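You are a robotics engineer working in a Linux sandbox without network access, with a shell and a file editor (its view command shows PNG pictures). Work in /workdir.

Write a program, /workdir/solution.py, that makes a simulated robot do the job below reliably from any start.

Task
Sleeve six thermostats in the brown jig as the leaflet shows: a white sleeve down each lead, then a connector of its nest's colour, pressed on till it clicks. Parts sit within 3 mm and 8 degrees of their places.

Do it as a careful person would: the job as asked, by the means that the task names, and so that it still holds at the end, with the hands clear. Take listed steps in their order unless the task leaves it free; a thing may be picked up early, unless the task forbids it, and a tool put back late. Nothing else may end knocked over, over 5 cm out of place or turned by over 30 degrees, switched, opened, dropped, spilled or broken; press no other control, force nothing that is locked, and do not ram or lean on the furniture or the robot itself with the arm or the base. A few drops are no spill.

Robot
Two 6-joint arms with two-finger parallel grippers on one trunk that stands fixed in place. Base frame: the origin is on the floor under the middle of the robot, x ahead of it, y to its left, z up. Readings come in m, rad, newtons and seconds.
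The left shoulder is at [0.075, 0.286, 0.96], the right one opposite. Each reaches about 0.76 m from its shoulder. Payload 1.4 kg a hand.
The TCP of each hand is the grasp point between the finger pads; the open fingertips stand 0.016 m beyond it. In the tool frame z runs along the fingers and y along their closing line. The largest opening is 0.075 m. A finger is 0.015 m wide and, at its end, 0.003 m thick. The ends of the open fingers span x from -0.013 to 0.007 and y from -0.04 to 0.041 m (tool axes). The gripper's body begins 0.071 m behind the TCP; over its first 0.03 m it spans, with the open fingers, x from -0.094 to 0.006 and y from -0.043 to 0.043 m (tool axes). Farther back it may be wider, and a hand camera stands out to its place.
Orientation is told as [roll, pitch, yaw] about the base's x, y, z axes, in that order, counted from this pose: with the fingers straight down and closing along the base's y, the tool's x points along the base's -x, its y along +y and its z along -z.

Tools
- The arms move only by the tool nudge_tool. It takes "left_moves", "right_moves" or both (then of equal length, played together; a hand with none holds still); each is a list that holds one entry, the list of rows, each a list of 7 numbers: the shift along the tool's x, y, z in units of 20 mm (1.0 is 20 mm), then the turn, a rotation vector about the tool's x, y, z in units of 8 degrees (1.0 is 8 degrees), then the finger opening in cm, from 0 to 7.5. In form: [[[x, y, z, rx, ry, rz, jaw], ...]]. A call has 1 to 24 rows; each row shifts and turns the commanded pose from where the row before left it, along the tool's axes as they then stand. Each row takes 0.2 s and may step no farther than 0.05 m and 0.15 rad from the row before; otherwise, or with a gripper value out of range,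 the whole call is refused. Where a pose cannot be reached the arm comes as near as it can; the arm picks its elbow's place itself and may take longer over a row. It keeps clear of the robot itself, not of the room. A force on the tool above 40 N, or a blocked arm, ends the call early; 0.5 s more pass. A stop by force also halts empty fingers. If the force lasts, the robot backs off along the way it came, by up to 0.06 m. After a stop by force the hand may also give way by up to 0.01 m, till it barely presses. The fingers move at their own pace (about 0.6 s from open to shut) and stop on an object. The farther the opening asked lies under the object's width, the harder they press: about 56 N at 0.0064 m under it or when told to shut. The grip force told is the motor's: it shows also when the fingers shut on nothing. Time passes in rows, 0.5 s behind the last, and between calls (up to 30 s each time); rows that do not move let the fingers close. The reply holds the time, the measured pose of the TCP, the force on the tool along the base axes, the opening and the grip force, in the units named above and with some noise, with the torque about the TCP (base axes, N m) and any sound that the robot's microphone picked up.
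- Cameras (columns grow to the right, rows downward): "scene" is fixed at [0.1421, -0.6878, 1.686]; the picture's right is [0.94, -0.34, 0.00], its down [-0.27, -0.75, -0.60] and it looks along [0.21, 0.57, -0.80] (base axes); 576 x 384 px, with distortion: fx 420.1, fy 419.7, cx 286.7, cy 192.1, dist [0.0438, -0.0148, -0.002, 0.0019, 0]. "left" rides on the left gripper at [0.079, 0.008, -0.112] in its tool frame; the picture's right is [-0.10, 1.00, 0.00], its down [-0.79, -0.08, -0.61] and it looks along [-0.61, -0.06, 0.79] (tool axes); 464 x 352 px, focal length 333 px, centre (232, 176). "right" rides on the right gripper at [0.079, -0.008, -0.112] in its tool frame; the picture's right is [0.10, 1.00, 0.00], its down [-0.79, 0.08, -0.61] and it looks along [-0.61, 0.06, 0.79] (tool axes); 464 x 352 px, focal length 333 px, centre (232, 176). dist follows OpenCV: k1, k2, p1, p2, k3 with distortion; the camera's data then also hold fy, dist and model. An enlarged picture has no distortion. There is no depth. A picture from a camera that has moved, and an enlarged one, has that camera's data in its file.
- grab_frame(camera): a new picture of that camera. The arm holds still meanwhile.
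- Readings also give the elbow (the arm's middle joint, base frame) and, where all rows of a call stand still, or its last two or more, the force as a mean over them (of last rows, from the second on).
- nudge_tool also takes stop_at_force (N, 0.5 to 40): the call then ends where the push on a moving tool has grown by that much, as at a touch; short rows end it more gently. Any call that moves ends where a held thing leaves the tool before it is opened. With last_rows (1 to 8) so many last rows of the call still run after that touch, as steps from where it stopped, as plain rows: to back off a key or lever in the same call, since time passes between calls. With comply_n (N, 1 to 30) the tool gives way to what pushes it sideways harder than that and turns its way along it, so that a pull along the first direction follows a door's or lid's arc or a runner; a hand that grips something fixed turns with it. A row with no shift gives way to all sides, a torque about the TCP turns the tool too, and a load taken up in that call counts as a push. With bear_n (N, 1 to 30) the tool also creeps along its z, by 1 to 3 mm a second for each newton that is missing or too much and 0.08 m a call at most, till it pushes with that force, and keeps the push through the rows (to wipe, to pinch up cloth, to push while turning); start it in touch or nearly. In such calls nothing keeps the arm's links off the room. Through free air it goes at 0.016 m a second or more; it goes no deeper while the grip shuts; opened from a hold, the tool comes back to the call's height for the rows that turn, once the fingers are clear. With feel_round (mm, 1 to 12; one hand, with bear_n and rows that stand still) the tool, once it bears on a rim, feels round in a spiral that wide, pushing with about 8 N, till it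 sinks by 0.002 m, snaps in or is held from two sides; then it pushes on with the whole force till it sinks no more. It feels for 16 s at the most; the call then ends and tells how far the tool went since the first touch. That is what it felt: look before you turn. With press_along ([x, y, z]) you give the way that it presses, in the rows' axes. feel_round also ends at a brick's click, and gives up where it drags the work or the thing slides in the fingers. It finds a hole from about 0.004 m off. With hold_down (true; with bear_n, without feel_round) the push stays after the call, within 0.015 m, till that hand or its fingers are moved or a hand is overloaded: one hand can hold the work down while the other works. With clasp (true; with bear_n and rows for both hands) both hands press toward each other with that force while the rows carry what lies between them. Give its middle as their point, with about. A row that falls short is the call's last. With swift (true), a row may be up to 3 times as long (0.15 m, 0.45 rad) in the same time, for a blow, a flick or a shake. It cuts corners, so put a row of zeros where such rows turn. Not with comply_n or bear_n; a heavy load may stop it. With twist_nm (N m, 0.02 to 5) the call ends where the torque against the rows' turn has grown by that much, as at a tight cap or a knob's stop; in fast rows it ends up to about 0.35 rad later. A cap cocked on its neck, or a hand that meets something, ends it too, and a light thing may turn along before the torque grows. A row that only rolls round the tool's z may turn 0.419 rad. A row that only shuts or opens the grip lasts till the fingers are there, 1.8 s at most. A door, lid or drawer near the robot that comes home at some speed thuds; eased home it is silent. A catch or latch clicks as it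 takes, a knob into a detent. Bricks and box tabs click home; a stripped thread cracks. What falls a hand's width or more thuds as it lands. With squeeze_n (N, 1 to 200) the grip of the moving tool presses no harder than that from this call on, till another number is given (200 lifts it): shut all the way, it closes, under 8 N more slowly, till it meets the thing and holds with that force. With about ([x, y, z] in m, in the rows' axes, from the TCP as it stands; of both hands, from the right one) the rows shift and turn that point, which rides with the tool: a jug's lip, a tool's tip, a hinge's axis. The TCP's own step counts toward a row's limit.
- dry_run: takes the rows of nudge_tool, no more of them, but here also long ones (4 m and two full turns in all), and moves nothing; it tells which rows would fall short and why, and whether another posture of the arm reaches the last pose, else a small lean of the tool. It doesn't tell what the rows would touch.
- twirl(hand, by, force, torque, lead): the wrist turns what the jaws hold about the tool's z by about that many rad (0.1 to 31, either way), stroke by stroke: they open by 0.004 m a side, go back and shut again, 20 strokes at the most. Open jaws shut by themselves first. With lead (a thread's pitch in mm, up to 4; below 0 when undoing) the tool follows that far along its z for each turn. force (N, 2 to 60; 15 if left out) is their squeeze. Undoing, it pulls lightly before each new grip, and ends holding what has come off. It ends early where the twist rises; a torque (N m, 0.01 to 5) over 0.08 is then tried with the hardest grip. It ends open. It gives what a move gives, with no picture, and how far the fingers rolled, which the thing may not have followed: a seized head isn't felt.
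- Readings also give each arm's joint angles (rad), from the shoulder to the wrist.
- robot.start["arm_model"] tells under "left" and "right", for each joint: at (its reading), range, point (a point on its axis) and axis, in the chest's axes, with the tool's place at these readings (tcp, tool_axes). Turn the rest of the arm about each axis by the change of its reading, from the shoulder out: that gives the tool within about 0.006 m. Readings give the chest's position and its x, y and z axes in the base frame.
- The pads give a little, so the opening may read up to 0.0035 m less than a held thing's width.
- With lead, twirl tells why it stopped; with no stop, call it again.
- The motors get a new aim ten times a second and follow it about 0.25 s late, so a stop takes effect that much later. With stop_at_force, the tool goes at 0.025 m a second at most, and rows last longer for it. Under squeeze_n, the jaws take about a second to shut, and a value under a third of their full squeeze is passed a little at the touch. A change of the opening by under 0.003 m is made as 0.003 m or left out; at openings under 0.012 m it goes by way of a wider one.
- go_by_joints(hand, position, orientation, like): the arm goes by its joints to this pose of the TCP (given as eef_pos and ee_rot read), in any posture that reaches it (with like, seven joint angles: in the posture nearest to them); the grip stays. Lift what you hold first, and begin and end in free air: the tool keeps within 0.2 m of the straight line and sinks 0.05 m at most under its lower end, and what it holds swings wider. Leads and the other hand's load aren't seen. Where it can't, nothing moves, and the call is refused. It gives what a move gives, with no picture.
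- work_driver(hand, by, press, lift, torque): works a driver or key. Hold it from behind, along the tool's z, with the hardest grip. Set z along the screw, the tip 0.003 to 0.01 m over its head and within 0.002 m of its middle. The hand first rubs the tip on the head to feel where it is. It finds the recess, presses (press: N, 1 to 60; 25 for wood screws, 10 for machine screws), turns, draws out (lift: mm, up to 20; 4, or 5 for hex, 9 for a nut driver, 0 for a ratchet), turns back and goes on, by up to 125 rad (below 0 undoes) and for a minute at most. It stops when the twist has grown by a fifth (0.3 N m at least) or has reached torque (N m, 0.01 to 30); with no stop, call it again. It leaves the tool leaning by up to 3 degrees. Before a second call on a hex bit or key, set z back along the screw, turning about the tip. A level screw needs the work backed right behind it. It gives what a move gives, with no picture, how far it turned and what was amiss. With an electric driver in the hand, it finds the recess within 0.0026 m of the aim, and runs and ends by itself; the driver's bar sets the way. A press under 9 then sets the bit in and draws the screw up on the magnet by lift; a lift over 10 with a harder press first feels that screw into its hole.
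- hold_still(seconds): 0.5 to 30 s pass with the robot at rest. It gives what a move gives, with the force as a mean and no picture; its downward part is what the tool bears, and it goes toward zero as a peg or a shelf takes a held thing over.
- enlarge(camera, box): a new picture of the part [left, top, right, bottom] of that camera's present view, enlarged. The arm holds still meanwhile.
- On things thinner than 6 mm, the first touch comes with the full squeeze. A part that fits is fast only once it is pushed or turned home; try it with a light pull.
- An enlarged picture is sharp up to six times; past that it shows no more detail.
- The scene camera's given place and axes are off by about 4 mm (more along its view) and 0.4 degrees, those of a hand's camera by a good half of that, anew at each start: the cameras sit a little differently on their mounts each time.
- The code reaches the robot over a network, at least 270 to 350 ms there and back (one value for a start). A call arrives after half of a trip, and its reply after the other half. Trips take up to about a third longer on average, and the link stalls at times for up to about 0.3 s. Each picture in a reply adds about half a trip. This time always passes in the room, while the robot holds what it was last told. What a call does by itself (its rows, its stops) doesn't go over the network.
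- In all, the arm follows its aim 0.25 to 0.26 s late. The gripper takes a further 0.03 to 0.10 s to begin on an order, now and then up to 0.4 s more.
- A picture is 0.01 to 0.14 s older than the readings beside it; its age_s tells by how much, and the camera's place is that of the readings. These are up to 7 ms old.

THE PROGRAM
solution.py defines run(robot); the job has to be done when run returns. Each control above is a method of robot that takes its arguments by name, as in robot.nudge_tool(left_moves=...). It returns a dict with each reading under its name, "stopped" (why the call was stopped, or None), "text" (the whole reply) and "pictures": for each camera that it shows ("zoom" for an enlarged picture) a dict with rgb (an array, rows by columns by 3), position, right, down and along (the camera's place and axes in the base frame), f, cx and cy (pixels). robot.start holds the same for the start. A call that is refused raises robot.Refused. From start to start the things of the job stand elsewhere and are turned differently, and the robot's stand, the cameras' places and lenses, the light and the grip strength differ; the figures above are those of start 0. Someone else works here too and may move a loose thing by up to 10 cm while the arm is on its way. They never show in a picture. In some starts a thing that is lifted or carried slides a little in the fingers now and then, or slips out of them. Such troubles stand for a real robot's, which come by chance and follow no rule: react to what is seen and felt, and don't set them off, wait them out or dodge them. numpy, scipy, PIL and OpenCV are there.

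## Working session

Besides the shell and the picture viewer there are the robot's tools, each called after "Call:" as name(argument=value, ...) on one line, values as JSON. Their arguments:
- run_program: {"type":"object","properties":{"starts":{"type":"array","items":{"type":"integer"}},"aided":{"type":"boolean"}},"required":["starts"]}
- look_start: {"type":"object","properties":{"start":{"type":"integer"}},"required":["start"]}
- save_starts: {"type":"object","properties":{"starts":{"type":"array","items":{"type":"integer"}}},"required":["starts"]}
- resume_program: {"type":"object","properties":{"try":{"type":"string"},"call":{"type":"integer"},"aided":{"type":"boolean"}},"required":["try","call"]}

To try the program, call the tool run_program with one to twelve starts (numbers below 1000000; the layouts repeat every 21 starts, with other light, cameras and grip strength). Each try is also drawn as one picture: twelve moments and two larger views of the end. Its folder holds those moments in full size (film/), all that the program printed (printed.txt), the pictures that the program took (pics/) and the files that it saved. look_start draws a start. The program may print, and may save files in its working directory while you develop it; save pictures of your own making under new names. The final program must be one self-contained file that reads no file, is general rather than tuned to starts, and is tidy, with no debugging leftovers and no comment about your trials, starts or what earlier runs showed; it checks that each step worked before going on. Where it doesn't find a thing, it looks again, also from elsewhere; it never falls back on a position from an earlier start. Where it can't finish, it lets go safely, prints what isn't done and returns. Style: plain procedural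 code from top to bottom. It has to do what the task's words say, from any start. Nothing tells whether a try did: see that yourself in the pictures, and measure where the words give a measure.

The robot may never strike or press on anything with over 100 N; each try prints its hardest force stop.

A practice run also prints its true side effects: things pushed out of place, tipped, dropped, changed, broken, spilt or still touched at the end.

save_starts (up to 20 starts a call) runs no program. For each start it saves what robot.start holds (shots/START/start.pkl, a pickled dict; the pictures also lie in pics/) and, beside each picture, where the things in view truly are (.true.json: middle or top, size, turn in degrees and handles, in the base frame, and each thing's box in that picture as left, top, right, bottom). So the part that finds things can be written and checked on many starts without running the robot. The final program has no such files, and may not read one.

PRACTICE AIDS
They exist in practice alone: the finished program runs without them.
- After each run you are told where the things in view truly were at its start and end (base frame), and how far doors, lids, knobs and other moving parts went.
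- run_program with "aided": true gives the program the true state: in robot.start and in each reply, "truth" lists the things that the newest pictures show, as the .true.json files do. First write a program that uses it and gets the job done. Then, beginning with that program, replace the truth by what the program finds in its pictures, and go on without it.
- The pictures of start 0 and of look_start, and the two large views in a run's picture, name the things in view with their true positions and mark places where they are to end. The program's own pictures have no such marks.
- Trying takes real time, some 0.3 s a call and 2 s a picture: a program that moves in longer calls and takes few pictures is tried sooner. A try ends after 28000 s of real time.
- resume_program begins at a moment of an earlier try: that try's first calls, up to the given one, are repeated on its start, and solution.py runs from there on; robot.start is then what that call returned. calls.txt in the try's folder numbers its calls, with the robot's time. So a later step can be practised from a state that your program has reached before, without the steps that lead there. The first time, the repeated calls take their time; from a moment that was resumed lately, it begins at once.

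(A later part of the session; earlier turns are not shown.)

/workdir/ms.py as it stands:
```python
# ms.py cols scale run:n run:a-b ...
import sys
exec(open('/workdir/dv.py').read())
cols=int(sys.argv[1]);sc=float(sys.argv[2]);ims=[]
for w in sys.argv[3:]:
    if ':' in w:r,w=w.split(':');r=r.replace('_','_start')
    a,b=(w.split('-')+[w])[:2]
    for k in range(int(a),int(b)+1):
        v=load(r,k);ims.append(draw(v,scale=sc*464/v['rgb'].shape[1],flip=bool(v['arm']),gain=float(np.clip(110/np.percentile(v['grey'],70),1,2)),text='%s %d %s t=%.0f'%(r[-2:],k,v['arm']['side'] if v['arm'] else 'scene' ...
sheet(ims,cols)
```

```bash
cd /workdir && echo 4207; awk '$1+0>=1295 && $1+0<=1665' runs/048_start4207/log.txt | grep -v " lower " | cut -c1-200 | head -120
```

```text
4207
1296.8 shut sleeve 3.9
1299.3 FIT sleeve 4 0.35 25.08
1312.4     lead 197 6.24 0.37
1312.4 TROUBLE in fit: the lead does not show
1314.6 FIT sleeve 5 0.36 25.08
1330.5     lead 199 3.58 0.73
1330.5       end 1.2 2.25 0.63
1330.5     lead 198 0.02 0.83
1330.5       end 1.2 -2.5 0.66
1330.5   over 198 part 0.25 -0.79 -0.2 0.78
1330.5   over 199 part -1.47 2.16 0.55 0.84
1330.5   foot [-1.41 -0.92 15.46] [0.32 0.38]
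1334.5     lead 200 -0.03 0.84
1334.5       end 1.2 -2.16 0.65
1334.5   over 200 part 0.07 0.32 -0.03 0.8
1334.5   over 201 part 0.43 -0.18 -0.03 0.83
1334.5   foot [0.05 0.44 3.86] [ 0.32 -0.02]
1346.6     lead 202 0.12 0.85
1346.6   over 202 part -0.02 1.95 0.04 0.78
1346.6   over 203 part 0.19 0.02 -0.07 0.84
1346.6   foot [ 0.44 -0.04 -8.18] [ 0.26 -0.06]
1346.6 on lead? [ 0.44 -0.04 -8.18]
1367.2   verify thermostat 205 [-1.64  0.13  0.  ] -5.02 0.86 None
1367.2 VERIFIED thermostat 4 [np.True_]
1374.5   verify sleeve 207 0.9 0.7
1374.5 VERIFIED sleeve 5 [np.True_]
1378.5 holder 209 [-0.2   0.11] 0.85
1378.5 TAKE sleeve None right cost 0.63 pitch 25.0 grip [ 0.  0. 55.] 25.0
1378.5   hover 0.0
1388.2   line up 210 [-0.03  0.62  0.  ] 0.92
1391.2 shut sleeve 3.9
1393.6 FIT sleeve 4 0.35 25.21
1408.0     lead 212 5.8 0.39
1408.0 TROUBLE in fit: the lead does not show
1410.2 FIT sleeve 0 0.49 25.21
1435.2     lead 214 1.48 0.69
1435.2       end 1.2 4.8 0.53
1435.2     lead 213 -0.56 0.82
1435.2       end 1.2 -2.24 0.58
1435.2   over 213 part 0.85 1.55 -0.0 0.84
1435.2   over 214 part 1.34 0.48 -0.08 0.84
1435.2   foot [ 0.05  1.62 12.6 ] [0.19 0.08]
1441.3     lead 215 -0.47 0.81
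1441.3       end 1.2 -3.23 0.54
1441.3   over 215 part -0.38 -1.32 0.06 0.83
1441.3   over 216 part -0.34 -0.08 0.08 0.83
1441.3   foot [-0.31  0.11  3.45] [0.25 0.12]
1454.7     lead 217 -0.49 0.9
1454.7   over 217 part 0.27 2.43 -0.06 0.84
1454.7   over 218 part 0.66 0.22 -0.08 0.82
1454.7   foot [ 1.56 -0.12 -7.87] [0.08 0.12]
1454.7 on lead? [ 1.56 -0.12 -7.87]
1476.8   verify sleeve 220 0.91 0.6
1476.8 VERIFIED sleeve 0 [np.True_]
1482.6   verify thermostat 222 [-0.62 -2.71  0.  ] 4.72 0.9 None
1482.6 VERIFIED thermostat 4 [np.True_]
1489.5 holder 224 [0.29 0.17] 0.73
1489.5 TAKE sleeve None right cost 0.41 pitch 25.0 grip [ 0.  0. 55.] 25.0
1489.5   hover 0.0
1499.3   line up 225 [ 0.16 -0.25  0.  ] 0.63
1503.5 shut sleeve 3.9
1506.0 FIT sleeve 4 0.34 24.96
1522.1     lead 227 4.91 0.37
1522.1 TROUBLE in fit: the lead does not show
1524.3 FIT sleeve 4 1.34 24.96
1532.6     lead 229 6.34 0.35
1532.6 TROUBLE in fit: the lead does not show
1534.8 FIT sleeve 4 2.34 24.96
1546.0     lead 231 3.67 0.54
1546.0       end 1.2 -0.18 0.34
1546.0     lead 230 3.92 0.89
1546.0       end 1.2 -2.33 0.66
1546.0   over 230 part -3.97 3.37 0.03 0.83
1546.0   over 231 part -0.03 1.97 0.55 0.7
1546.0   foot [-2.75 -4.59 15.88] [0.81 0.42]
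1552.3     lead 232 3.94 0.89
1552.3       end 1.2 -3.05 0.7
1552.3   over 232 part 0.22 3.45 -0.1 0.85
1552.3   over 233 part -0.4 -1.35 -0.11 0.63
1552.3   foot [-0.6   0.71  3.55] [ 0.11 -0.44]
1571.9     lead 234 2.85 0.87
1571.9   over 234 part 0.92 6.92 -0.05 0.83
1571.9   over 235 part 0.3 -1.28 0.06 0.61
1571.9   foot [ 5.07  3.59 -7.81] [-1.23 -0.78]
1571.9 on lead? [ 5.07  3.59 -7.81]
1571.9 TROUBLE in fit: the sleeve did not go onto the lead
1575.4 FIT sleeve 4 3.34 24.96
1583.7     lead 237 5.48 0.26
1583.7 TROUBLE in fit: the lead does not show
1585.9 FIT sleeve 4 4.34 24.96
1595.3     lead 239 4.34 0.53
1595.3       end 1.2 3.75 0.38
1595.3     lead 238 2.88 0.88
1595.3       end 1.2 -4.31 0.69
1595.3   over 238 part -2.75 1.85 -0.06 0.82
1595.3   over 239 part -0.57 2.3 0.47 0.63
1595.3   foot [-4.44 -4.97 14.43] [0.97 0.41]
1599.2     lead 240 3.36 0.9
1599.2       end 1.2 -0.99 0.71
1599.2   over 240 part -0.26 5.45 -0.01 0.8
1599.2   over 241 part -0.18 -0.99 -0.07 0.64
1599.2   foot [ 0.18 -0.66  5.37] [-0.12  0.12]
1613.8     lead 242 2.77 0.88
1613.8   over 242 part 0.61 5.88 0.05 0.82
1613.8   over 243 part -0.48 -2.14 1.36 0.61
1613.8   foot [-0.52  0.17 -8.94] [1.81 0.99]
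1613.8 on lead? [-0.52  0.17 -8.94]
1636.2   verify sleeve 245 0.51 0.87
1644.4   verify sleeve 247 0.36 0.88
1660.4   verify sleeve 249 0.43 0.86
1660.4 AMISS sleeve 4 [None, None, None]
1660.4 SEARCH sleeve
```

```bash
cd /workdir && python3 ms.py 5 0.7 048_4207:196-197 048_4207:205 048_4207:222 048_4207:226-235 048_4207:238-243 
```

```text
(no output)
```

View /workdir/pics/a.png

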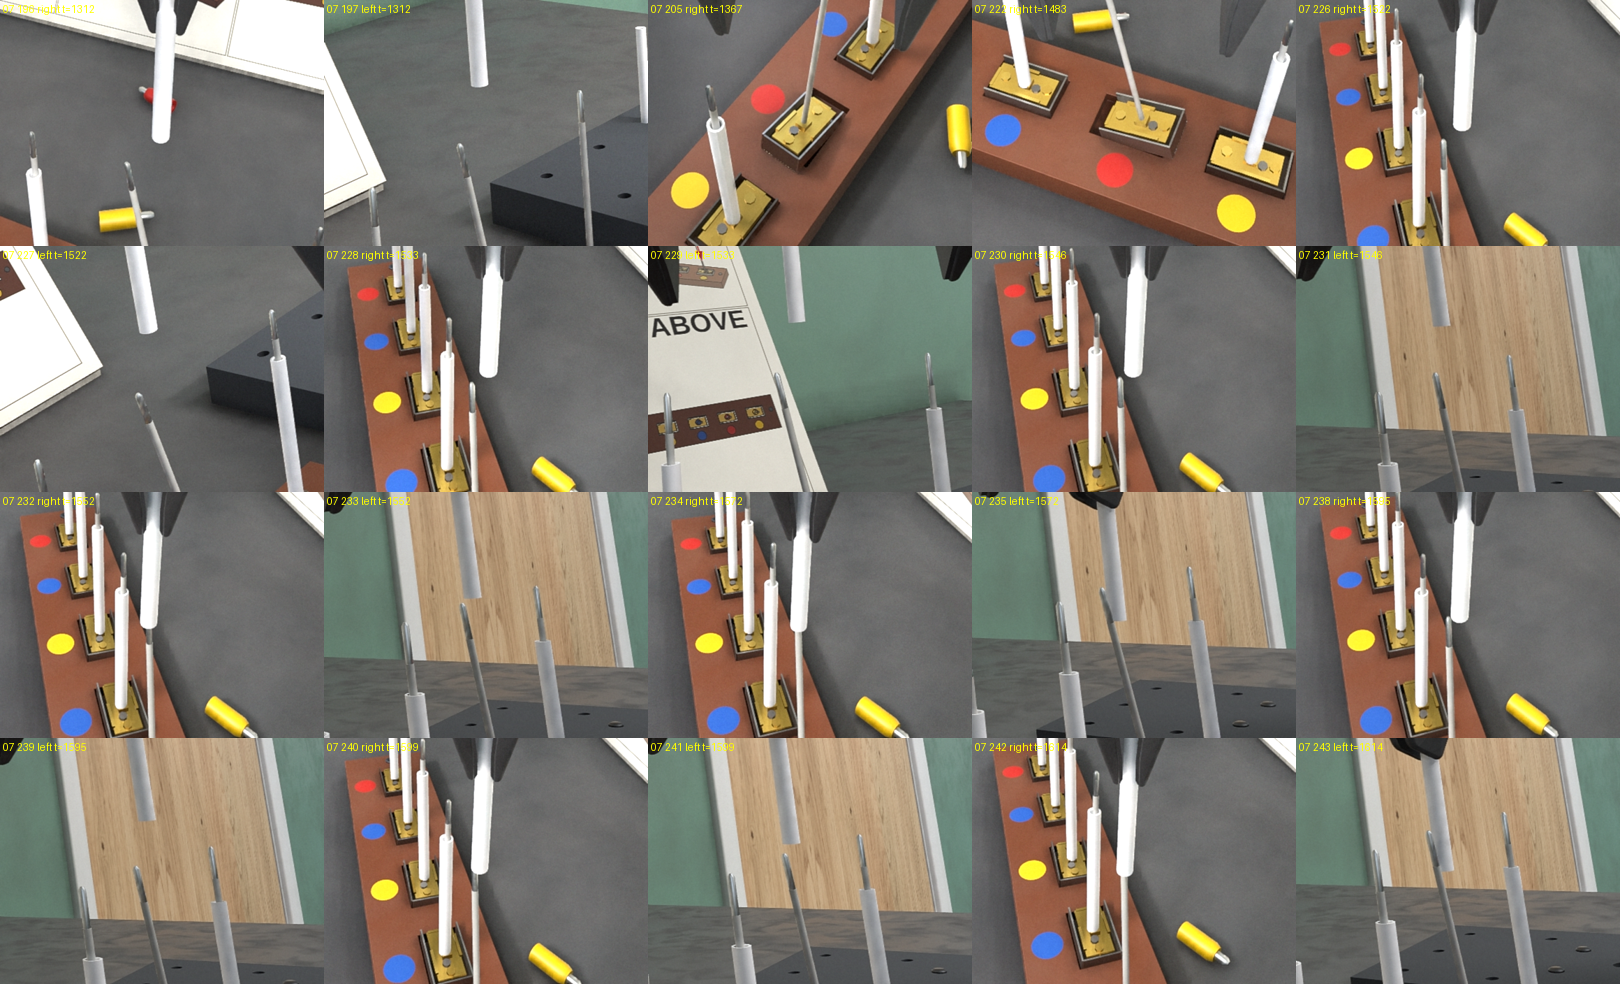

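```bash
cd /workdir && cat src/65_plan.py
```

```text
# ---------------------------------------------------------------- choosing poses

# Where a hand's camera sits in the tool's frame, and how far from the tool's z its picture begins.
CAMERA_PLACE, PICTURE_RIM = np.array([0.079, 0, -0.112]), 10 * DEG
WATCHING_JAW = 0.05
# How much wider than a part the fingers may open for it, with the cost of that, by whether the part stands.
SLACKS = {True: ((20 * MM, 0), (14 * MM, 1)), False: ((11 * MM, 0), (5 * MM, 0.7))}


def pitch_of(axes):
    return np.arctan2(-axes[..., 2, 0], -axes[..., 2, 2])


def strain(arm, p, axes):
    """What it costs to work near the joints' stops; infinite out of reach."""
    room = joint_room(arm, p, axes)
    return np.where(room > 0.06, 3 * np.maximum(0.35 - room, 0), np.inf)


def blocked(eyes, spots, balls):
    """For each camera place (rows) and spot (columns), whether one of some balls comes between them."""
    spots = np.reshape(spots, (-1, 1, 3))
    ways, offsets = np.reshape(eyes, (-1, 1, 1, 3)) - spots, balls[:, :3] - spots
    nearest = np.clip(dot(offsets, ways) / dot(ways, ways), 0, 1)[..., None] * ways
    return (norm(offsets - nearest) - balls[:, 3]).min(-1) < 0.5 * MM


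def hidden(eyes, spots, spare):
    """The same for the things on the bench."""
    spots = np.reshape(spots, (-1, 1, 3))
    ways = np.reshape(eyes, (-1, 1, 1, 3)) - spots
    return room_gap(spots + np.linspace(0, 1, 50)[4:, None] ** 2 * ways, spare).min(-1) < 1.5 * MM


def out_of_sight(eyes, part):
    return hidden(eyes, middle_of(part) + 1.5 * MM * UP, [part])[:, 0]


def balls_of(arm, pose, opening):
    middles, radii = arm_balls(arm, pose[0][None], pose[1][None])
    fingers = finger_balls(opening)
    return np.vstack([np.c_[middles[0], radii], np.c_[placed(pose, fingers[:, :3]), fingers[:, 3]]])


def viewpoints(arm, target, elevations, distances, sideways=(0,)):
    """Tool poses that have the target in the free half of the camera's picture, with the ways they look."""
    yaw, elevation, distance, aside = combinations(np.arange(0, 360, 15) * DEG, np.array(elevations) * DEG, distances, sideways)
    axes = tool_axes(yaw, 66 * DEG - elevation)
    sight = dot(axes @ arm["mount"][1], unit(np.array([0, -0.25, 1]) + np.outer(aside, (1, 0, 0)))[:, None])
    p = target - distance[:, None] * sight - axes @ arm["mount"][0]
    first = posture(arm, *tool_pose(arm))[0]
    cost = strain(arm, p, axes) + 0.25 * norm(posture(arm, p, axes)[0] - first) + abs(aside)
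    return p, axes, sight, distance, cost


def likeness(sights, others):
    """How nearly each line of sight repeats one of some others: 0 from 35 degrees apart on, 1 if it is the same."""
    return sum(ramp(sights @ other, np.cos(35 * DEG), 1) for other in others)


def view_for(arm, target, spare=(), unlike=(), margin=0.015, elevation=70 * DEG):
    """A pose above all things from which the camera sees a place well, with its cost; None if there is none."""
    p, axes, sight, distance, cost = viewpoints(arm, target, (30, 40, 50, 60, 70), (0.24, 0.28, 0.33, 0.39, 0.46, 0.55), (0, 0.3, -0.3))
    cost = cost + 6 * distance + 4 * abs(np.sin(elevation) + sight[:, 2]) + 3.6 * likeness(sight, unlike)
    cost[lowest_point(arm, p, axes) < CRUISE - 0.025 + margin] = np.inf
    some = np.argsort(cost)[:min(200, np.isfinite(cost).sum())]
    if len(some):
        some = some[np.minimum(*clearance(arm, p[some], axes[some], 0.075, alone=True)) > margin]
    if not len(some):
        return None
    spots = target + np.array([(0, 0, 0), (9, 9, 0), (9, -9, 0), (-9, 9, 0), (-9, -9, 0)]) * MM
    ends = [end for part in spare if part and part["kind"] == "connector" for end in placed(part["frame"], np.outer((0, 0, 24), MM * UP))]
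    spots, eyes = np.vstack([spots] + ends), target - distance[some, None] * sight[some]
    total = cost[some] + 0.6 * hidden(eyes, spots, spare).sum(1) + 0.6 * in_line(eyes, target, spare)
    best = some[total.argmin()]
    return total.min(), (p[best], axes[best])


def watch_poses(arm, part, nest, pose, unlike=()):
    """Poses, each with its cost, from which the other hand sees this one fit a part from this pose on; the best first."""
    kind = part["kind"]
    watcher, target = other_arm(arm), work_spots(kind, nest).mean(0)
    drop, elevation, elevations = dict(thermostat=(0.015, 42, (30, 40, 50, 60)), sleeve=(0.09, 28, (5, 12, 20, 30, 40, 50)),
                                       connector=(0.05, 14, (5, 12, 20, 30, 40)))[kind]
    p, axes, sight, distance, cost = viewpoints(watcher, target, elevations, (0.2, 0.25, 0.3, 0.36, 0.43, 0.51, 0.6), (0, 0.35, -0.35))
    cost = cost + 3 * distance + 4 * abs(sight[:, 2] + np.sin(elevation * DEG)) + 3 * likeness(sight, unlike)
    some = np.flatnonzero(np.isfinite(cost))
    cost[some] += watching_cost(target - distance[some, None] * sight[some], arm, part, nest, pose)
    order = np.argsort(cost)[:np.isfinite(cost).sum()]
    for first in range(0, len(order), 100):
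        some = order[first:first + 100]
        gaps = [arms_gap(watcher, p[some], axes[some], WATCHING_JAW, arm, (pose[0] + rise * UP, pose[1])) - 0.012
                for rise in (-drop, 0, 0.06)]
        gaps += clearance(watcher, p[some], axes[some], WATCHING_JAW, alone=True)
        for i in some[np.min(gaps, 0) > 0.015]:
            yield cost[i], (p[i], axes[i])


def in_line(eyes, tip, spare):
    """For each camera place, whether another upright part stands so nearly in line with a lead that it could be taken for it."""
    offsets = np.array([flat(part["frame"][0] - tip) for part in world["parts"]
                        if stands(part) and not part.get("held") and not any(part is other for other in spare)]).reshape(-1, 3)
    return (abs(unit(np.cross(UP, tip - np.reshape(eyes, (-1, 3)))) @ offsets[norm(offsets) < 0.12].T) < 10 * MM).any(1)


def work_spots(kind, nest):
    """What a camera has to see while a part is fitted."""
    if kind == "thermostat":
        return placed(nest_frame(nest), block((-10, 10), (-5, 5), (20,)))
    return lead_tip(nest) + np.outer((10, -5, -25), MM * UP)


def before_the_paper(eyes, nest):
    """For each camera place, how much of a sleeve that comes down over a nest has the white leaflet behind it (0 to 1)."""
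    spots = lead_tip(nest) + np.array([0, 12, 28])[:, None, None] * MM * UP
    beyond = spots + unit(spots - np.reshape(eyes, (-1, 1, 1, 3))) * np.arange(0.02, 0.7, 0.02)[:, None]
    return ((box_gap(beyond, *world["screens"][-1]) < 5 * MM) & (beyond[..., 2] > TABLE - 0.02)).any(2).mean(1)


def own_sight_cost(arm, part, nest, pose):
    """How ill the holding hand's own camera sees the lead."""
    if part["kind"] == "thermostat":
        return 0
    eye, spots, spare = camera_pose(arm, pose)[0], work_spots(part["kind"], nest), [part] + in_nest(nest)
    return (4 * hidden(eye, spots, spare).any() + 3 * in_line(eye, spots[0], spare)[0]
            + 3 * (part["kind"] == "sleeve") * before_the_paper(eye, nest)[0])


def watching_cost(eyes, arm, part, nest, pose):
    """How ill cameras at these places tell what the holding hand's own camera cannot; infinite if they do not see the work."""
    kind, eyes = part["kind"], np.reshape(eyes, (-1, 3))
    spots, spare = work_spots(kind, nest), [part] + in_nest(nest)
    own, hand = camera_pose(arm, pose)[0], balls_of(arm, pose, WIDTHS[kind])
    apart = abs(np.cross(unit(flat(spots[0] - eyes)), unit(flat(spots[0] - own)))[:, 2])
    blind, cost = (hidden(eyes, spots, spare) | blocked(eyes, spots, hand)).any(1) | (apart < 0.45), 5 * (1 - apart)
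    if kind != "thermostat":
        blind |= in_line(eyes, spots[0], spare)
    if kind == "sleeve":
        cost += 3 * before_the_paper(eyes, nest)
    if kind == "connector":
        rim = lead_tip(nest) + 14 * MM * UP + np.outer((-1, 1), CONNECTOR_RADIUS * unit(flat(pose[1][:, 2])))
        blind |= blocked(eyes + 25 * MM * UP, rim, hand).any(1)
    return np.where(blind, np.inf, cost)


def stands(part):
    return part["frame"][1][2, 2] > 0.7


def shows_colour(part):
    """Whether a part is known by its colour; the others are known by a pale streak."""
    return part["kind"] == "connector" or part["kind"] == "thermostat" and stands(part)


def support_under(points):
    """Height of what things at these places lie on."""
    height = TABLE
    for frame, low, high in world["supports"]:
        inside = local(frame, points)[..., :2]
        height = np.where(np.all((inside > low[:2]) & (inside < high[:2]), -1), frame[0][2], height)
    return height


def floor_under(points):
    """The same for places that may be low beside the jig or the holder."""
    height = support_under(points)
    return np.where(height < points[..., 2] + 3 * MM, height, TABLE)


def tip_depth(axes, opening):
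    """How far the lowest corner of the fingertips is under the TCP."""
    ends = axes[..., 2, :] @ (np.array([(-6, 0, 16), (7, 0, 16)]) * MM).T
    return abs(axes[..., 2, 1]) * (opening / 2 + 3 * MM) - ends.min(-1)


def grasps(part, exact):
    """Tool poses in which the fingers lie round a part, what speaks against each, and how wide the part is for them.

    exact asks for those in which the part can be fitted; the others only do to move it about.
    """
    foot, axis, kind = part["frame"][0], part["frame"][1][:, 2], part["kind"]
    if stands(part):
        heights = dict(thermostat=(35, 47, 60, 75, 86), sleeve=(55, 46, 38), connector=(17,))[kind]
        height, yaw, pitch = combinations(np.array(heights) * MM, np.arange(0, 360, 10) * DEG, np.arange(-20, 86, 7.5) * DEG)
        axes = turn(np.cross(UP, axis)) @ tool_axes(yaw, pitch)
        p, width = foot + height[:, None] * axis, np.full(len(height), WIDTHS[kind])
        # A sleeve that is gripped low can jam in its hole.
        cost = (120 if kind == "sleeve" else 25) * abs(height - height[0]) + 1.5 * abs(pitch - 22 * DEG)
    else:
        any_how, across = kind == "connector" and not exact, unit(np.cross(UP, axis))
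        places = dict(thermostat=(35, 23, 45, 55, 72), sleeve=(33, 27, 21), connector=(15.5, 12) + (6, 19) * any_how)[kind]
        # Fingers that come down off centre roll a connector away from a wall.
        place, way, pitch, lean, aside = combinations(np.array(places) * MM, (0, np.pi), np.arange(-45, 61, 7.5) * DEG,
                                                      np.array((0, 12, -12) + (24, -24) * (not exact)) * DEG,
                                                      np.array((0,) + (2, -2, 4.5, -4.5) * any_how) * MM)
        cost = 100 * abs(place - place[0]) * (kind != "thermostat") + abs(pitch + 15 * DEG) + 20 * lean ** 2 + 700 * abs(aside)
        spot, width = foot + np.outer(place, axis) + np.outer(aside, across), np.full(len(cost), WIDTHS[kind])
        axes = turn(lean[:, None] * unit(flat(axis))) @ tool_axes(heading(axis) + way, pitch)
        if any_how:
            aside, way, pitch = combinations(np.arange(-4, 5, 2) * MM, (np.pi / 2, -np.pi / 2), np.arange(-30, 41, 10) * DEG)
            spot = np.vstack([spot, foot + CONNECTOR_LENGTH / 2 * axis + np.outer(aside, across)])
            axes = np.vstack([axes, tool_axes(heading(axis) + way, pitch)])
            cost, width = np.r_[cost, 2.5 + 200 * abs(aside) + abs(pitch)], np.r_[width, np.full(len(aside), CONNECTOR_LENGTH)]
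        p = spot - 13 * MM * axes[..., 2]
        floor = floor_under(spot) + 0.5 * MM + tip_depth(axes, width + 5 * MM)
        higher = np.maximum(floor - p[:, 2], -2 * MM / abs(axes[:, 2, 2]))
        # Leaning fingers rise along themselves, so that the part stays midway between them.
        upward = unit(UP - axes[:, 2, 1:2] * axes[:, :, 1])
        p = p + upward * (higher / upward[:, 2])[:, None]
        cost = cost + np.where(higher < 6 * MM, 400 * np.maximum(higher - 1.5 * MM, 0), np.inf)
        if kind == "thermostat":
            fingers = finger_balls(WIDTHS[kind] + 5 * MM)
            tips = p[:, None] + fingers[:, :3] @ axes.transpose(0, 2, 1)
            cost[np.min([rod_gap(tips, *case) - fingers[:, 3] for case in rods_of(part)[1:]], (0, 2)) < 0] = np.inf
        if near_a_step(middle_of(part)):
            cost = cost + 2.5 * out_of_sight(p + 5 * MM * UP + axes @ CAMERA_PLACE, part)
    cost = cost + sum(2.5 * ramp(np.sum(axes * tried, (1, 2)), 2.7, 3) for tried in part.get("tried", []))
    if exact:
        eye = p + axes @ CAMERA_PLACE - foot
        elevation = np.arcsin(unit(eye) @ axis)
        # The camera has to see a thermostat's case, and the lead under a sleeve or a connector.
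        lowest = -eye - 21 * MM * (kind != "thermostat") * axis
        to_rim = np.arctan2(-dot(lowest, axes[..., 0]), dot(lowest, axes[..., 2])) - PICTURE_RIM
        if kind == "thermostat":
            cost = cost + 1.5 * ramp(-elevation, -34 * DEG, -24 * DEG)
            cost[(to_rim < 5 * DEG) | (elevation < 24 * DEG) | (not stands(part))] = np.inf
        else:
            cost = cost + 1.5 * ramp(-to_rim, -4 * DEG, 0)
            cost[(to_rim < 0.5 * DEG) | (elevation > 58 * DEG) | (dot(foot - p, axes[..., 0]) < 0)] = np.inf
    return p, axes, cost, width


def crowding(arm, p, axes, opening, spare, lifts):
    """What it costs to have the hand near things in this pose and above it; infinite if it is too near."""
    lifts = np.array(lifts) * MM
    near, far = clearance(arm, p + lifts[:, None] * UP, np.array([axes] * len(lifts)), opening, spare, alone=True)
    if near.min() < 1.2 * MM or far.min() < 4 * MM:
        return np.inf
    return 0.25 * max(5 - near[1:].min() / MM, 0) + 0.12 * max(15 - far.min() / MM, 0)


def goal_strain(arm, grips, goals, rise):
    """What it costs to bring a part down to each goal (columns) with each grip (rows)."""
    p, axes = tool_for(goals, (grips[0][:, None], grips[1][:, None]))
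    return goals[2] + strain(arm, p, axes) + strain(arm, p + rise * UP, axes)


def free_grasps(arm, part, p, axes, cost, width):
    """The numbers of the cheapest grasps that have room for the hand, a few hundred at most."""
    order, free = np.argsort(cost)[:np.isfinite(cost).sum()], []
    for first in range(0, len(order), 200):
        for size in np.unique(width) if len(free) < 150 else []:
            some = order[first:first + 200][width[order[first:first + 200]] == size]
            if len(some):
                near, far = clearance(arm, p[some] + 2 * MM * UP, axes[some], size + SLACKS[stands(part)][-1][0], [part], True)
                free += list(some[(near > 1.2 * MM) & (far > 4 * MM)])
    return np.array(free, int)


def choose_move(part, goals, rise, exact=True, sides=SIDES, judge=None):
    """The best way to bring a part to one of the goals (origins, axes, costs), coming down to it by rise.

    judge(arm, pose, number) may add a cost for coming in to a goal in a pose. Returns the arm, the pose and the opening
    with which it takes the part, how it then has it, and the goal; or None.
    """
    held, options = part.get("held"), []
    if held:
        grips, width = (part["grip"][0][None], part["grip"][1][None]), [arms[held]["width"]]
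    else:
        p, axes, cost, width = grasps(part, exact)
        grips = grip_of((p, axes), part)
    for side in [held] if held else sides:
        start, some = np.zeros(1), np.zeros(1, int)
        if not held:
            start = cost + strain(arms[side], p, axes) + strain(arms[side], p + 0.025 * UP, axes)
            if len(goals[2]) < 10:
                start[np.isinf(goal_strain(arms[side], grips, goals, rise).min(1))] = np.inf
            some = free_grasps(arms[side], part, p, axes, start, width)
        if len(some):
            total = start[some, None] + goal_strain(arms[side], (grips[0][some], grips[1][some]), goals, rise)
            options += [(total[i, j], side, some[i], j) for i, j in np.argwhere(np.isfinite(total))]
    best, takes, misses, checks = (np.inf, None), {}, {}, 0
    for total, side, i, j in sorted(options):
        if total >= best[0] or checks > (250 if best[0] < total + 3 else 1200):
            break
        if misses.get((side, i), 0) > (400 if held else 15):
            continue
        arm, grip = dict(arms[side], load=None), (grips[0][i], grips[1][i])
        if (side, i) not in takes:
            checks += 1
            takes[side, i] = (0, 0) if held else min(
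                (crowding(arm, p[i], axes[i], width[i] + slack, [part], (2, 6, 25, 55, 90)) + extra, width[i] + slack)
                for slack, extra in SLACKS[stands(part)])
        total += takes[side, i][0]
        if total < best[0]:
            checks += 1
            there = tool_for((goals[0][j], goals[1][j]), grip)
            total += crowding(arm, *there, max(width[i] + 0.009, 0.016), [part], (2, 6, 30, 60, 90))
            over = (there[0] + (rise - 2 * MM) * UP, there[1])
            total += judge(arms[side], over, j) if judge and total < best[0] else 0
            misses[side, i] = misses.get((side, i), 0) + 1
            if total < best[0]:
                best = (total, dict(arm=arms[side], grip=grip, opening=takes[side, i][1], width=width[i], cost=total, goal=j,
                                    frame=(goals[0][j], goals[1][j]), over=over, pose=None if held else (p[i], axes[i])))
    return best[1]


def nest_frame(nest):
    """Where a thermostat is to sit: its screw toward the end of the jig that the leaflet shows it facing."""
    return placed(world["jig"], (0, NEST_Y[nest], NEST_FLOOR - JIG_TOP)), world["jig"][1] @ yawed(-90 * DEG)


def lead_tip(nest):
    return nest_frame(nest)[0] + LEAD_TOP * UP


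def fitted_frame(kind, nest):
    foot, axes = nest_frame(nest)
    return foot + dict(thermostat=0, sleeve=SLEEVE_FOOT, connector=LEAD_TOP - CONNECTOR_DEPTH)[kind] * UP, axes


def fitting_goals(part, nests, costs=None):
    """The frames in which a part may be let go at these nests, as choose_move takes them; how high it has to come in over
    them; and the nest of each."""
    kind = part["kind"]
    nest, yaw = combinations(nests, [0] if kind == "thermostat" else np.arange(0, 360, 7.5) * DEG)
    feet = np.array([fitted_frame(kind, i)[0] for i in nest])
    if kind == "sleeve":
        feet[:, 2] += 3 * MM if "hole" in part else 50 * MM
    rise = 15 * MM + (0 if kind == "thermostat" else lead_tip(0)[2] - feet[0, 2])
    return (feet, nest_frame(0)[1] @ yawed(yaw), np.zeros(len(nest)) if costs is None else costs[nest]), rise, nest


def plan_fitting(part, nests, costs, failures=(), sides=SIDES):
    """The best way to bring a part to one of these nests so that it can be fitted and watched; None if there is none.

    failures holds the moves that did not work before.
    """
    goals, rise, nest_of = fitting_goals(part, nests, costs)
    judged = []

    def like(arm, pose, nest, move, angle):
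        return move["arm"] is arm and move["nest"] == nest and norm(turn_of(pose[1] @ move["over"][1].T)) < angle

    def judge(arm, pose, number):
        nest = nest_of[number]
        known = [move["cost"] for move in judged if like(arm, pose, nest, move, 16 * DEG)]
        if not known:
            known = [next(watch_poses(arm, part, nest, pose), [10])[0] if len(judged) < 40 else 10]
            judged.append(dict(arm=arm, nest=nest, over=pose, cost=known[0]))
        again = sum((move["nest"] == nest) + like(arm, pose, nest, move, 25 * DEG) for move in failures)
        pressing = pressing_cost(arm, (pose[0] - rise * UP, pose[1]), nest) if part["kind"] == "connector" else 0
        return max(known[0] - 3, 0) + own_sight_cost(arm, part, nest, pose) + pressing + again

    move = choose_move(part, goals, rise, True, sides, judge)
    return move and dict(move, nest=nest_of[move["goal"]])


def when_jig_is_full(function, *arguments):
    """What a function gives if all thermostats stand in the jig with their sleeves and connectors."""
    parts = world["parts"]
    world["parts"] = loose("connector") + [dict(kind=kind, frame=fitted_frame(kind, nest), nest=nest)
                                           for nest in range(6) for kind in ("thermostat", "sleeve")]
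    try:
        return function(*arguments)
    finally:
        world["parts"] = parts


def onward_cost(part, frames, nests):
    """For level frames on the bench, about what it would cost to fit the part from there."""
    example = dict(part, frame=(frames[0][0], frames[1][0]), tried=[])
    fallen = part["kind"] == "thermostat" and not stands(example)
    p, axes, cost, _ = grasps(example, not fallen)
    if fallen:
        # It can be stood up by a hand that leans toward its case.
        some = np.flatnonzero((axes[:, :, 2] @ example["frame"][1][:, 2] < -0.55) & (cost < 2))
    else:
        some = np.flatnonzero(cost < (np.inf if stands(example) else 1.2))[::11 if stands(example) else 1]
    grips, cost = grip_of((p[some], axes[some]), example), cost[some]
    p, axes = tool_for(frames, (grips[0][:, None], grips[1][:, None]))
    goals, rise, _ = fitting_goals(part, nests)
    best, each = np.full(len(frames[0]), 12.0), np.arange(len(frames[0]))
    for arm in arms.values():
        total = (cost + (5 if fallen else goal_strain(arm, grips, goals, rise).min(1)))[:, None] + strain(arm, p, axes)
        i = total.argmin(0)
        far = clearance(dict(arm, load=None), p[i, each], axes[i, each], 0.02, [part], True)[1]
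        best = np.minimum(best, total[i, each] + 6 * ramp(-far, -0.03, 0))
    return best


def bench_goals(part, nests):
    """Free places to which a part may be moved, with what it would cost to fit it from there.

    A fallen thermostat is stood up, or else laid so that it can be.
    """
    kind, fallen = part["kind"], not stands(dict(frame=part["origin"] if part.get("held") else part["frame"]))
    xs = np.r_[np.arange(-0.22, -0.06, 0.035), 0.07, 0.105]
    spots = placed(world["jig"], grid(xs, np.arange(-0.16, 0.3, 0.045), TABLE - JIG_TOP)).reshape(-1, 3)
    others = np.array([middle_of(other) for other in world["parts"] if other is not part and not other.get("held")] + [UP])
    room = np.minimum(norm(flat(spots[:, None] - others)).min(1) - 15 * MM,
                      np.min([box_gap(spots + height * UP, *box) for box in world["boxes"] for height in (0.01, 0.06)], 0))
    ways = dict(thermostat=[np.eye(3)] + [FALLEN] * fallen, sleeve=[LYING if fallen else np.eye(3)], connector=[LYING])[kind]
    goals = []
    for way in ways:
        lying = way[2, 2] < 0.5
        needed = 50 * MM if kind == "sleeve" or way is FALLEN else 30 * MM
        i, yaw = combinations(np.flatnonzero(room > needed), np.arange(0, 360, 30) * DEG)
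        axes, middle = yawed(yaw) @ way, 0.4 * LEAD_TOP * UP if way is FALLEN else MIDDLES[kind]
        feet = spots[i] + lying * ((LYING_HEIGHTS[kind] + 3 * MM) * UP - axes @ middle)
        if len(i):
            arguments = (part, (feet, axes), nests)
            onward = when_jig_is_full(onward_cost, *arguments) if kind == "connector" else onward_cost(*arguments)
            goals.append((feet, axes, 1.5 * onward + 30 * np.maximum(0.06 - room[i], 0) + norm(spots[i] - middle_of(part))))
    if not goals:
        raise Trouble("there is no free place on the bench")
    return tuple(map(np.concatenate, zip(*goals)))
```

```bash
cd /workdir && for s in 4203 4212 4218 4220 4219; do echo == $s; grep -E "TAKE sleeve|FIT sleeve" runs/048_start$s/log.txt | cut -c8-90 | paste - - | cut -c1-170; done; echo; awk '/FIT thermostat 4/{f=1} f{print} /VERIFIED thermostat 4/{if(f)exit}' runs/048_start4207/log.txt | cut -c1-200
```

```text
== 4203
TAKE sleeve None right cost 0.41 pitch 25.0 grip [ 0.  0. 55.] 25.0	FIT sleeve 5 0.34 25.45
TAKE sleeve None right cost 0.55 pitch 25.0 grip [ 0.  0. 55.] 25.0	FIT sleeve 4 0.47 24.91
TAKE sleeve None right cost 1.27 pitch 32.5 grip [ 0.  0. 55.] 25.0	FIT sleeve 3 0.29 32.73
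TAKE sleeve None right cost 2.61 pitch 40.0 grip [ 0.  0. 46.] 25.0	FIT sleeve 2 0.44 40.4
TAKE sleeve None left cost 5.89 pitch 55.0 grip [ 0.  0. 38.] 25.0	FIT sleeve 0 0.37 55.19
TAKE sleeve None right cost 3.36 pitch 47.5 grip [ 0.  0. 46.] 25.0	FIT sleeve 1 0.36 47.62
== 4212
TAKE sleeve None right cost 0.41 pitch 25.0 grip [ 0.  0. 55.] 25.0	FIT sleeve 5 0.36 24.98
TAKE sleeve None right cost 0.41 pitch 25.0 grip [ 0.  0. 55.] 25.0	FIT sleeve 4 0.38 25.16
TAKE sleeve None right cost 0.81 pitch 25.0 grip [ 0.  0. 55.] 25.0	FIT sleeve 3 0.72 25.22
TAKE sleeve None right cost 1.51 pitch 32.5 grip [ 0.  0. 55.] 25.0	FIT sleeve 2 0.57 32.58
TAKE sleeve None right cost 2.7 pitch 40.0 grip [ 0.  0. 46.] 25.0	FIT sleeve 1 0.56 40.24
TAKE sleeve None right cost 3.57 pitch 47.5 grip [ 0.  0. 46.] 25.0	FIT sleeve 0 0.61 47.63
== 4218
TAKE sleeve None right cost 0.41 pitch 25.0 grip [ 0.  0. 55.] 25.0	FIT sleeve 4 0.35 25.1
TAKE sleeve None right cost 0.41 pitch 25.0 grip [ 0.  0. 55.] 25.0	FIT sleeve 5 0.36 25.23
TAKE sleeve None right cost 0.88 pitch 25.0 grip [ 0.  0. 55.] 25.0	FIT sleeve 3 0.83 25.4
TAKE sleeve None right cost 1.58 pitch 32.5 grip [ 0.  0. 55.] 25.0	FIT sleeve 2 0.66 32.46
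TAKE sleeve None right cost 2.76 pitch 40.0 grip [ 0.  0. 46.] 25.0	FIT sleeve 1 0.57 40.3
TAKE sleeve None right cost 3.64 pitch 47.5 grip [ 0.  0. 46.] 25.0	FIT sleeve 0 0.63 47.67
== 4220
TAKE sleeve None right cost 0.41 pitch 25.0 grip [ 0.  0. 55.] 25.0	FIT sleeve 3 0.34 24.9
TAKE sleeve None right cost 0.41 pitch 25.0 grip [ 0.  0. 55.] 25.0	FIT sleeve 4 0.35 24.99
TAKE sleeve None right cost 0.41 pitch 25.0 grip [ 0.  0. 55.] 25.0	FIT sleeve 5 0.37 25.25
TAKE sleeve None right cost 1.26 pitch 32.5 grip [ 0.  0. 55.] 25.0	FIT sleeve 2 0.34 32.62
TAKE sleeve None right cost 2.13 pitch 32.5 grip [ 0.  0. 55.] 25.0	FIT sleeve 1 1.17 32.73
TAKE sleeve None right cost 3.47 pitch 40.0 grip [ 0.  0. 46.] 25.0	FIT sleeve 0 1.42 40.33
== 4219
TAKE sleeve None right cost 0.41 pitch 25.0 grip [ 0.  0. 55.] 25.0	FIT sleeve 4 0.37 25.22
TAKE sleeve None right cost 0.41 pitch 25.0 grip [ 0.  0. 55.] 25.0	FIT sleeve 5 0.35 24.88
TAKE sleeve None right cost 0.41 pitch 25.0 grip [ 0.  0. 55.] 25.0	FIT sleeve 3 0.35 25.2
TAKE sleeve None right cost 0.53 pitch 25.0 grip [ 0.  0. 55.] 25.0	FIT sleeve 2 0.52 24.97
TAKE sleeve None right cost 1.26 pitch 32.5 grip [ 0.  0. 55.] 25.0	FIT sleeve 1 0.34 32.64
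TAKE sleeve None right cost 2.61 pitch 40.0 grip [ 0.  0. 46.] 25.0	FIT sleeve 0 0.45 40.05

 612.4 FIT thermostat 4 0.0 25.2
 632.6   thermostat [106, 107] [-0.22  0.7   0.39] [-0.18 -0.27 -0.33] 0.9
 642.5    lower [-1.04 -0.09  6.  ] 1.1 [-0.2 -0.8  2.5]
 643.7    lower [-0.57 -0.16  4.6 ] 1.2 [-1.7  0.5  1.4]
 644.9    lower [-0.19 -0.24  3.91] 2.0 [ 0.2 -0.3  2.8]
 646.2    lower [-0.25 -0.2   2.22] 1.8 [-2.1  0.7  0.8]
 647.4    lower [ 0.32 -0.32  0.54] 1.6 [-0.9 -0.3  4. ]
 648.6    lower [0.2  0.23 0.25] 2.8 [-3.   0.4 11.3]
 649.9   thermostat [108, 109] [-0.06  0.15  0.49] [-0.   -0.01 -0.39] 0.86
 649.9 seated? [0.62 0.65 1.2 ] [-0.19  0.29 -0.39]
 659.9   verify thermostat 111 [1.41 0.22 0.  ] -0.39 0.93 None
 659.9 VERIFIED thermostat 4 [np.True_]
```

```bash
cd /workdir && cat src/60_parts.py
```

```text
# ---------------------------------------------------------------- the parts in pictures

def block(x, y, z):
    return np.array([(a, b, c) for a in x for b in y for c in z]) * MM


def spindle(profile, x=0, y=0):
    """Points round a turned shape, given as pairs of height and radius in mm."""
    return np.vstack([edge_ring((x, y, z), radius, 16)[:, 0] for z, radius in profile]) * MM


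# A thermostat's frame lies amid its foot, x toward the grey screw. A connector's or a sleeve's lies in its lower
# end, z along it. Shapes are convex solids in drawing order: points, whether they have the part's colour, and
# for those that can hide the rest, the side from which they do.
LEAD_TOP, LEAD_RADIUS = 94 * MM, 1.2 * MM
SLEEVE_LENGTH, SLEEVE_RADIUS = 66 * MM, 2.5 * MM
CONNECTOR_LENGTH, CONNECTOR_RADIUS = 26 * MM, 4.5 * MM
SLEEVE_FOOT, CONNECTOR_DEPTH = 9 * MM, 12 * MM
SHAPES = dict(
    thermostat=[(block((-13, 13), (-6.5, 6.5), (5.5, 7)), 1, None),
                (block((-8, 4), (6.3, 7.6), (5, 8)), 1, None),
                (block((-2, 10), (-7.6, -6.3), (5, 8)), 1, None),
                (block((-14, -13), (-4.7, 4.7), (2, 7)), 1, None),
                (spindle([(7, 2), (8.5, 2)], 6, -1), 0, None),
                (spindle([(10, 1.2), (94, 1.2)]), 0, None),
                (block((-15, 15), (8.3, 9), (0, 9)), 0, (0, 1, 0)),
                (block((-15, 15), (-9, -8.3), (0, 9)), 0, (0, -1, 0)),
                (block((14.3, 15), (-9, 9), (0, 9)), 0, (1, 0, 0))],
    connector=[(spindle([(0, 4.5), (17, 4.5), (20, 3.5)]), 1, None),
               (spindle([(20, 2), (24.5, 2), (26, 1.1)]), 0, (0, 0, 1))])
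BALL = spindle([(-1, 0), (-0.7, 0.7), (0, 1), (0.7, 0.7), (1, 0)]) / MM
WIDTHS = dict(thermostat=2 * LEAD_RADIUS, sleeve=2 * SLEEVE_RADIUS, connector=2 * CONNECTOR_RADIUS)
MIDDLES = dict(thermostat=7 * MM * UP, connector=10 * MM * UP, sleeve=33 * MM * UP)


def middle_of(part):
    return placed(part["frame"], MIDDLES[part["kind"]])


def moved_frame(frame, x, about):
    spin = turn(x[3:])
    return about + x[:3] + spin @ (frame[0] - about), spin @ frame[1]


def hull_distance(pixels, spots):
    """How far spots lie outside the convex hull of pixels."""
    hull = pixels[cv2.convexHull(pixels.astype(np.float32), returnPoints=False)[:, 0]]
    along = np.roll(hull, -1, 0) - hull
    real = norm(along) > 1e-3
    normals = unit(along[real]) @ np.array([[0.0, -1.0], [1.0, 0.0]])
    return (spots @ normals.T - dot(hull[real], normals)).max(-1, initial=-1e3)


def paint(patch, kind, frame):
    image = np.zeros(patch["image"].shape)
    eye = local(frame, patch["pose"][0])
    for points, coloured, side in SHAPES[kind]:
        if side is None or dot(eye - points[0], np.array(side)) > 0:
            cover = np.clip(0.5 - hull_distance(project(patch, placed(frame, points)), patch["spots"]), 0, 1)
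            image += cover * (coloured - image)
    return image


def colour_strength(view, colour):
    warm, cold = view["warm"], view["cold"]
    return {"red": warm + cold - 0.15, "blue": cold - warm, "yellow": -cold - 1.2 * warm}[colour]


def off_dots(view, colour):
    """Weights that leave out the fingers, and the jig's dots that have this colour or may have it."""
    weights = view["free"].copy()
    for middle, name in zip(DOTS, world["colours"]):
        if name in (colour, None):
            blank_out(weights, view, placed(world["jig"], edge_ring(middle, 8.5 * MM, 20)[:, 0]))
    return weights


def off_steps(view, point):
    """Weights that leave out the fingers, and the top of the jig or the holder if a point lies low behind it."""
    weights = view["free"].copy()
    nearer = point + np.outer((10, 20, 30), MM * unit(flat(view["pose"][0] - point)))
    for frame, low, high in world["supports"]:
        if point[2] < frame[0][2] - 3 * MM and np.any(support_under(nearer) == frame[0][2]):
            x, y = (np.clip(local(frame, point)[i] / MM + np.array([-40, 40]), low[i] / MM - 1, high[i] / MM + 1) for i in (0, 1))
            blank_out(weights, view, placed(frame, block(x, y, (0,))))
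    return weights


def unhidden(view, part):
    """The picture without what may hide a part or be taken for it: a step, the other hand, and the other parts."""
    free, eye = off_steps(view, middle_of(part)), view["pose"][0]
    for arm in arms.values():
        if arm is not view["arm"]:
            for outline in finger_outlines(arm["opening"]):
                blank_out(free, view, placed(tool_pose(arm), outline))
    for other in world["parts"]:
        if other is not part and not other.get("held"):
            for a, b, radius in rods_of(other):
                if other.get("colour") == part.get("colour") or norm(b - eye) < norm(middle_of(part) - eye):
                    blank_out(free, view, np.vstack([end + (radius + 0.7 * MM) * BALL for end in (a, b)]))
    return dict(view, free=free)


def cut_patch(view, part, margin, detail=2600):
    """The part's surroundings in a picture, scaled down, as the share that each pixel has of the part's colour."""
    corners = project(view, placed(part["frame"], SHAPES[part["kind"]][0][0]))
    scale = pixels_per_metre(view, middle_of(part))
    shrink = max(1, int(round(scale / detail)))
    low = np.clip(corners.min(0) - margin * scale, 0, None).astype(int)
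    high = np.minimum(corners.max(0) + margin * scale, view["rgb"].shape[1::-1]).astype(int)
    size = (high - low) // shrink
    if size.min() < 6:
        return None

    def shrunk(image):
        image = image[low[1]:low[1] + size[1] * shrink, low[0]:low[0] + size[0] * shrink]
        return image.reshape(size[1], shrink, size[0], shrink).mean((1, 3))

    weights = off_dots(view, part["colour"])
    if part.get("held"):
        behind = np.ones_like(weights)
        blank_out(behind, view, placed(part["frame"], 1.1 * SHAPES[part["kind"]][0][0]))
        weights = np.maximum(weights, view["free"] * (1 - behind))
    weights = shrunk(weights)
    strength = colour_strength(view, part["colour"])
    inside = shrunk(strength)[(shrunk(view[part["colour"]]) > 0.5) & (weights > 0.5)]
    if len(inside) < 8:
        return None
    level = np.median(inside)
    return dict(pose=view["pose"], f=view["f"] / shrink, centre=(view["centre"] - low + 0.5) / shrink - 0.5,
                image=shrunk(ramp(strength, 0.25 * level, 0.6 * level)), weights=weights, level=level,
                strength=shrunk(strength), scale=scale / shrink, spots=np.moveaxis(np.indices(size[::-1])[::-1], 0, -1).astype(float))


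def freedom(shifts=(), turns=()):
    return np.array([np.r_[v, 0, 0, 0] for v in shifts] + [np.r_[0, 0, 0, v] for v in turns])


ON_LEVEL = freedom(5 * MM * np.eye(3)[:2], [0.2 * UP])


def across_sight(view, part):
    """The ways in which one picture can tell that a part is off, if its height is not known better than its place."""
    side = across_view(view, middle_of(part))
    return freedom(5 * MM * np.array([side, np.cross(unit(middle_of(part) - view["pose"][0]), side)]), [0.2 * UP])


def fit_part(views, part, ways, reach=3 * MM):
    """The part's frame that best explains the pictures, and how well it does (0 to 1).

    ways holds the shifts and turns by which it may be off.
    """
    patches = [cut_patch(view, part, reach + 4 * MM) for view in views]
    if any(patch is None for patch in patches):
        return part["frame"], 0.0
    x, about = np.zeros(len(ways)), middle_of(part)

    def painted(y):
        return [paint(patch, part["kind"], moved_frame(part["frame"], y @ ways, about)) for patch in patches]

    def misfit(y):
        return np.concatenate([(band * cv2.GaussianBlur((image - patch["image"]) * patch["weights"], (0, 0),
                                                        max(blur * patch["scale"], 0.6))).ravel()
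                               for image, patch, band in zip(painted(y), patches, bands)])

    for blur in np.geomspace(reach / 1.5, 0.25 * MM, 6):
        bands = [ramp(cv2.GaussianBlur(image, (0, 0), max((blur + 0.5 * MM) * patch["scale"], 1)), 0, 0.05)
                 for image, patch in zip(painted(x), patches)]
        for _ in range(2):
            miss, slopes = jacobian(misfit, x, 2e-3)
            x -= np.linalg.solve(slopes.T @ slopes + 0.5 * np.eye(len(x)), slopes.T @ miss + 0.5 * x).clip(-1, 1)
    shares = [np.sum(np.minimum(image, patch["image"]) * patch["weights"])
              / max(np.sum(np.maximum(image, patch["image"] * band) * patch["weights"]), 0.4 * image.sum(), 1)
              for image, patch, band in zip(painted(x), patches, bands)]
    return moved_frame(part["frame"], x @ ways, about), min(shares)


def across_view(view, point, direction=UP):
    """The direction square to both the line of sight and a rod."""
    return unit(np.cross(direction, point - view["pose"][0]))


def find_rod(view, a, b, radius, reach, slant):
    """How far a rod lies beside the line from a to b at both ends, and how clearly its two sides show (0 to 1)."""
    side, pitch = across_view(view, a, b - a), 0.05 * MM
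    offsets = np.arange(-int((reach + radius + MM) / pitch), int((reach + radius + MM) / pitch) + 1) * pitch
    stations = np.linspace(0, 1, 60)
    pixels = project(view, a + stations[:, None, None] * (b - a) + offsets[:, None] * side)
    blur = max(0.1 * MM, 0.7 / pixels_per_metre(view, a)) / pitch
    strip = np.log(sample(view["rgb"], pixels) + 15)
    slope = norm(ndimage.gaussian_filter(strip, (1.2, blur, 0), order=(0, 1, 0))) * blur
    visible = ndimage.minimum_filter((sample(view["free"], pixels) > 0.99) & in_picture(view, pixels), (5, int(6 * blur)))
    edge = slope / (slope + 0.03) * visible
    half = int(round(radius / pitch))
    pair = np.sqrt(np.roll(edge, half, 1) * np.roll(edge, -half, 1))
    usable = (np.roll(visible, half, 1) & np.roll(visible, -half, 1))[:, len(offsets) // 2]
    if usable.sum() < 8:
        return 0.0, 0.0, 0.0
    middle = stations[usable].mean()
    leans = np.arange(-int(slant / (2 * pitch)), int(slant / (2 * pitch)) + 1) * 2 * pitch
    places = np.flatnonzero(abs(offsets) <= reach)
    columns = places + np.round(np.multiply.outer(leans, stations[usable] - middle) / pitch).astype(int)[..., None]
    score = np.take_along_axis(pair[usable][None], columns.clip(0, len(offsets) - 1), 2).mean(1)
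    weights = ramp(score, score.max() - 0.02, score.max())
    weights *= abs(places - places[score.max(0).argmax()]) < 0.5 * MM / pitch
    lean, place = weights.sum(1) @ leans / weights.sum(), weights.sum(0) @ offsets[places] / weights.sum()
    return place - middle * lean, place + (1 - middle) * lean, score.max()


def find_end(view, frame, radius, length, reach):
    """How far the lower end of a round part lies beside and above where it is thought to be, and how clearly it shows."""
    foot, axis = frame[0], frame[1][:, 2]
    side = across_view(view, foot, axis)
    near = np.cross(axis, side) * np.sign(np.cross(axis, side) @ (view["pose"][0] - foot))
    underside = (view["pose"][0] - foot) @ axis < -0.1 * norm(view["pose"][0] - foot)
    angles = np.linspace(-1.3, 1.3, 16)[:, None, None] + np.array([0, 0.01])[:, None]
    arcs = [foot + radius * (np.sin(angles) * side + way * np.cos(angles) * near) for way in ((1, -1) if underside else (1,))]
    flanks = [edge_line(foot + way * radius * side, foot + way * radius * side + reaching * axis, 10)
              for reaching in (length, -4 * MM) for way in (-1, 1)]
    weights = np.r_[np.full(16 * len(arcs), 0.5 / 16 / len(arcs)), np.full(20, 0.5 / 20), np.full(20, -0.15 / 20)]
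    pixels = project(view, np.vstack(arcs + flanks))
    along = unit(pixels[:, 1] - pixels[:, 0])
    steps = project(view, foot + MM * np.array([side, axis])) - project(view, foot)
    beside, above = (np.arange(-r, r + 1e-9, 0.15 * MM) for r in reach)
    shifts = grid(beside, above)[..., :2] / MM @ steps
    blur = max(0.8, 0.12 * MM * pixels_per_metre(view, foot))
    image = np.log(view["rgb"] + 15)
    slopes = [ndimage.gaussian_filter(image, (blur, blur, 0), order=order) * blur for order in ((0, 1, 0), (1, 0, 0))]
    score = 0
    for pixel, way, weight in zip(pixels[:, 0], along, weights):
        slope = norm(sample(slopes[0], pixel + shifts) * way[1] - sample(slopes[1], pixel + shifts) * way[0])
        score = score + weight * slope / (slope + 0.04)
    i, j = np.unravel_index(score.argmax(), score.shape)
    peak = ramp(score, score.max() - 0.04, score.max()) * (norm(grid(beside - beside[i], above - above[j])) < 0.5 * MM)
    return peak.sum(1) @ beside / peak.sum(), peak.sum(0) @ above / peak.sum(), score.max()
```

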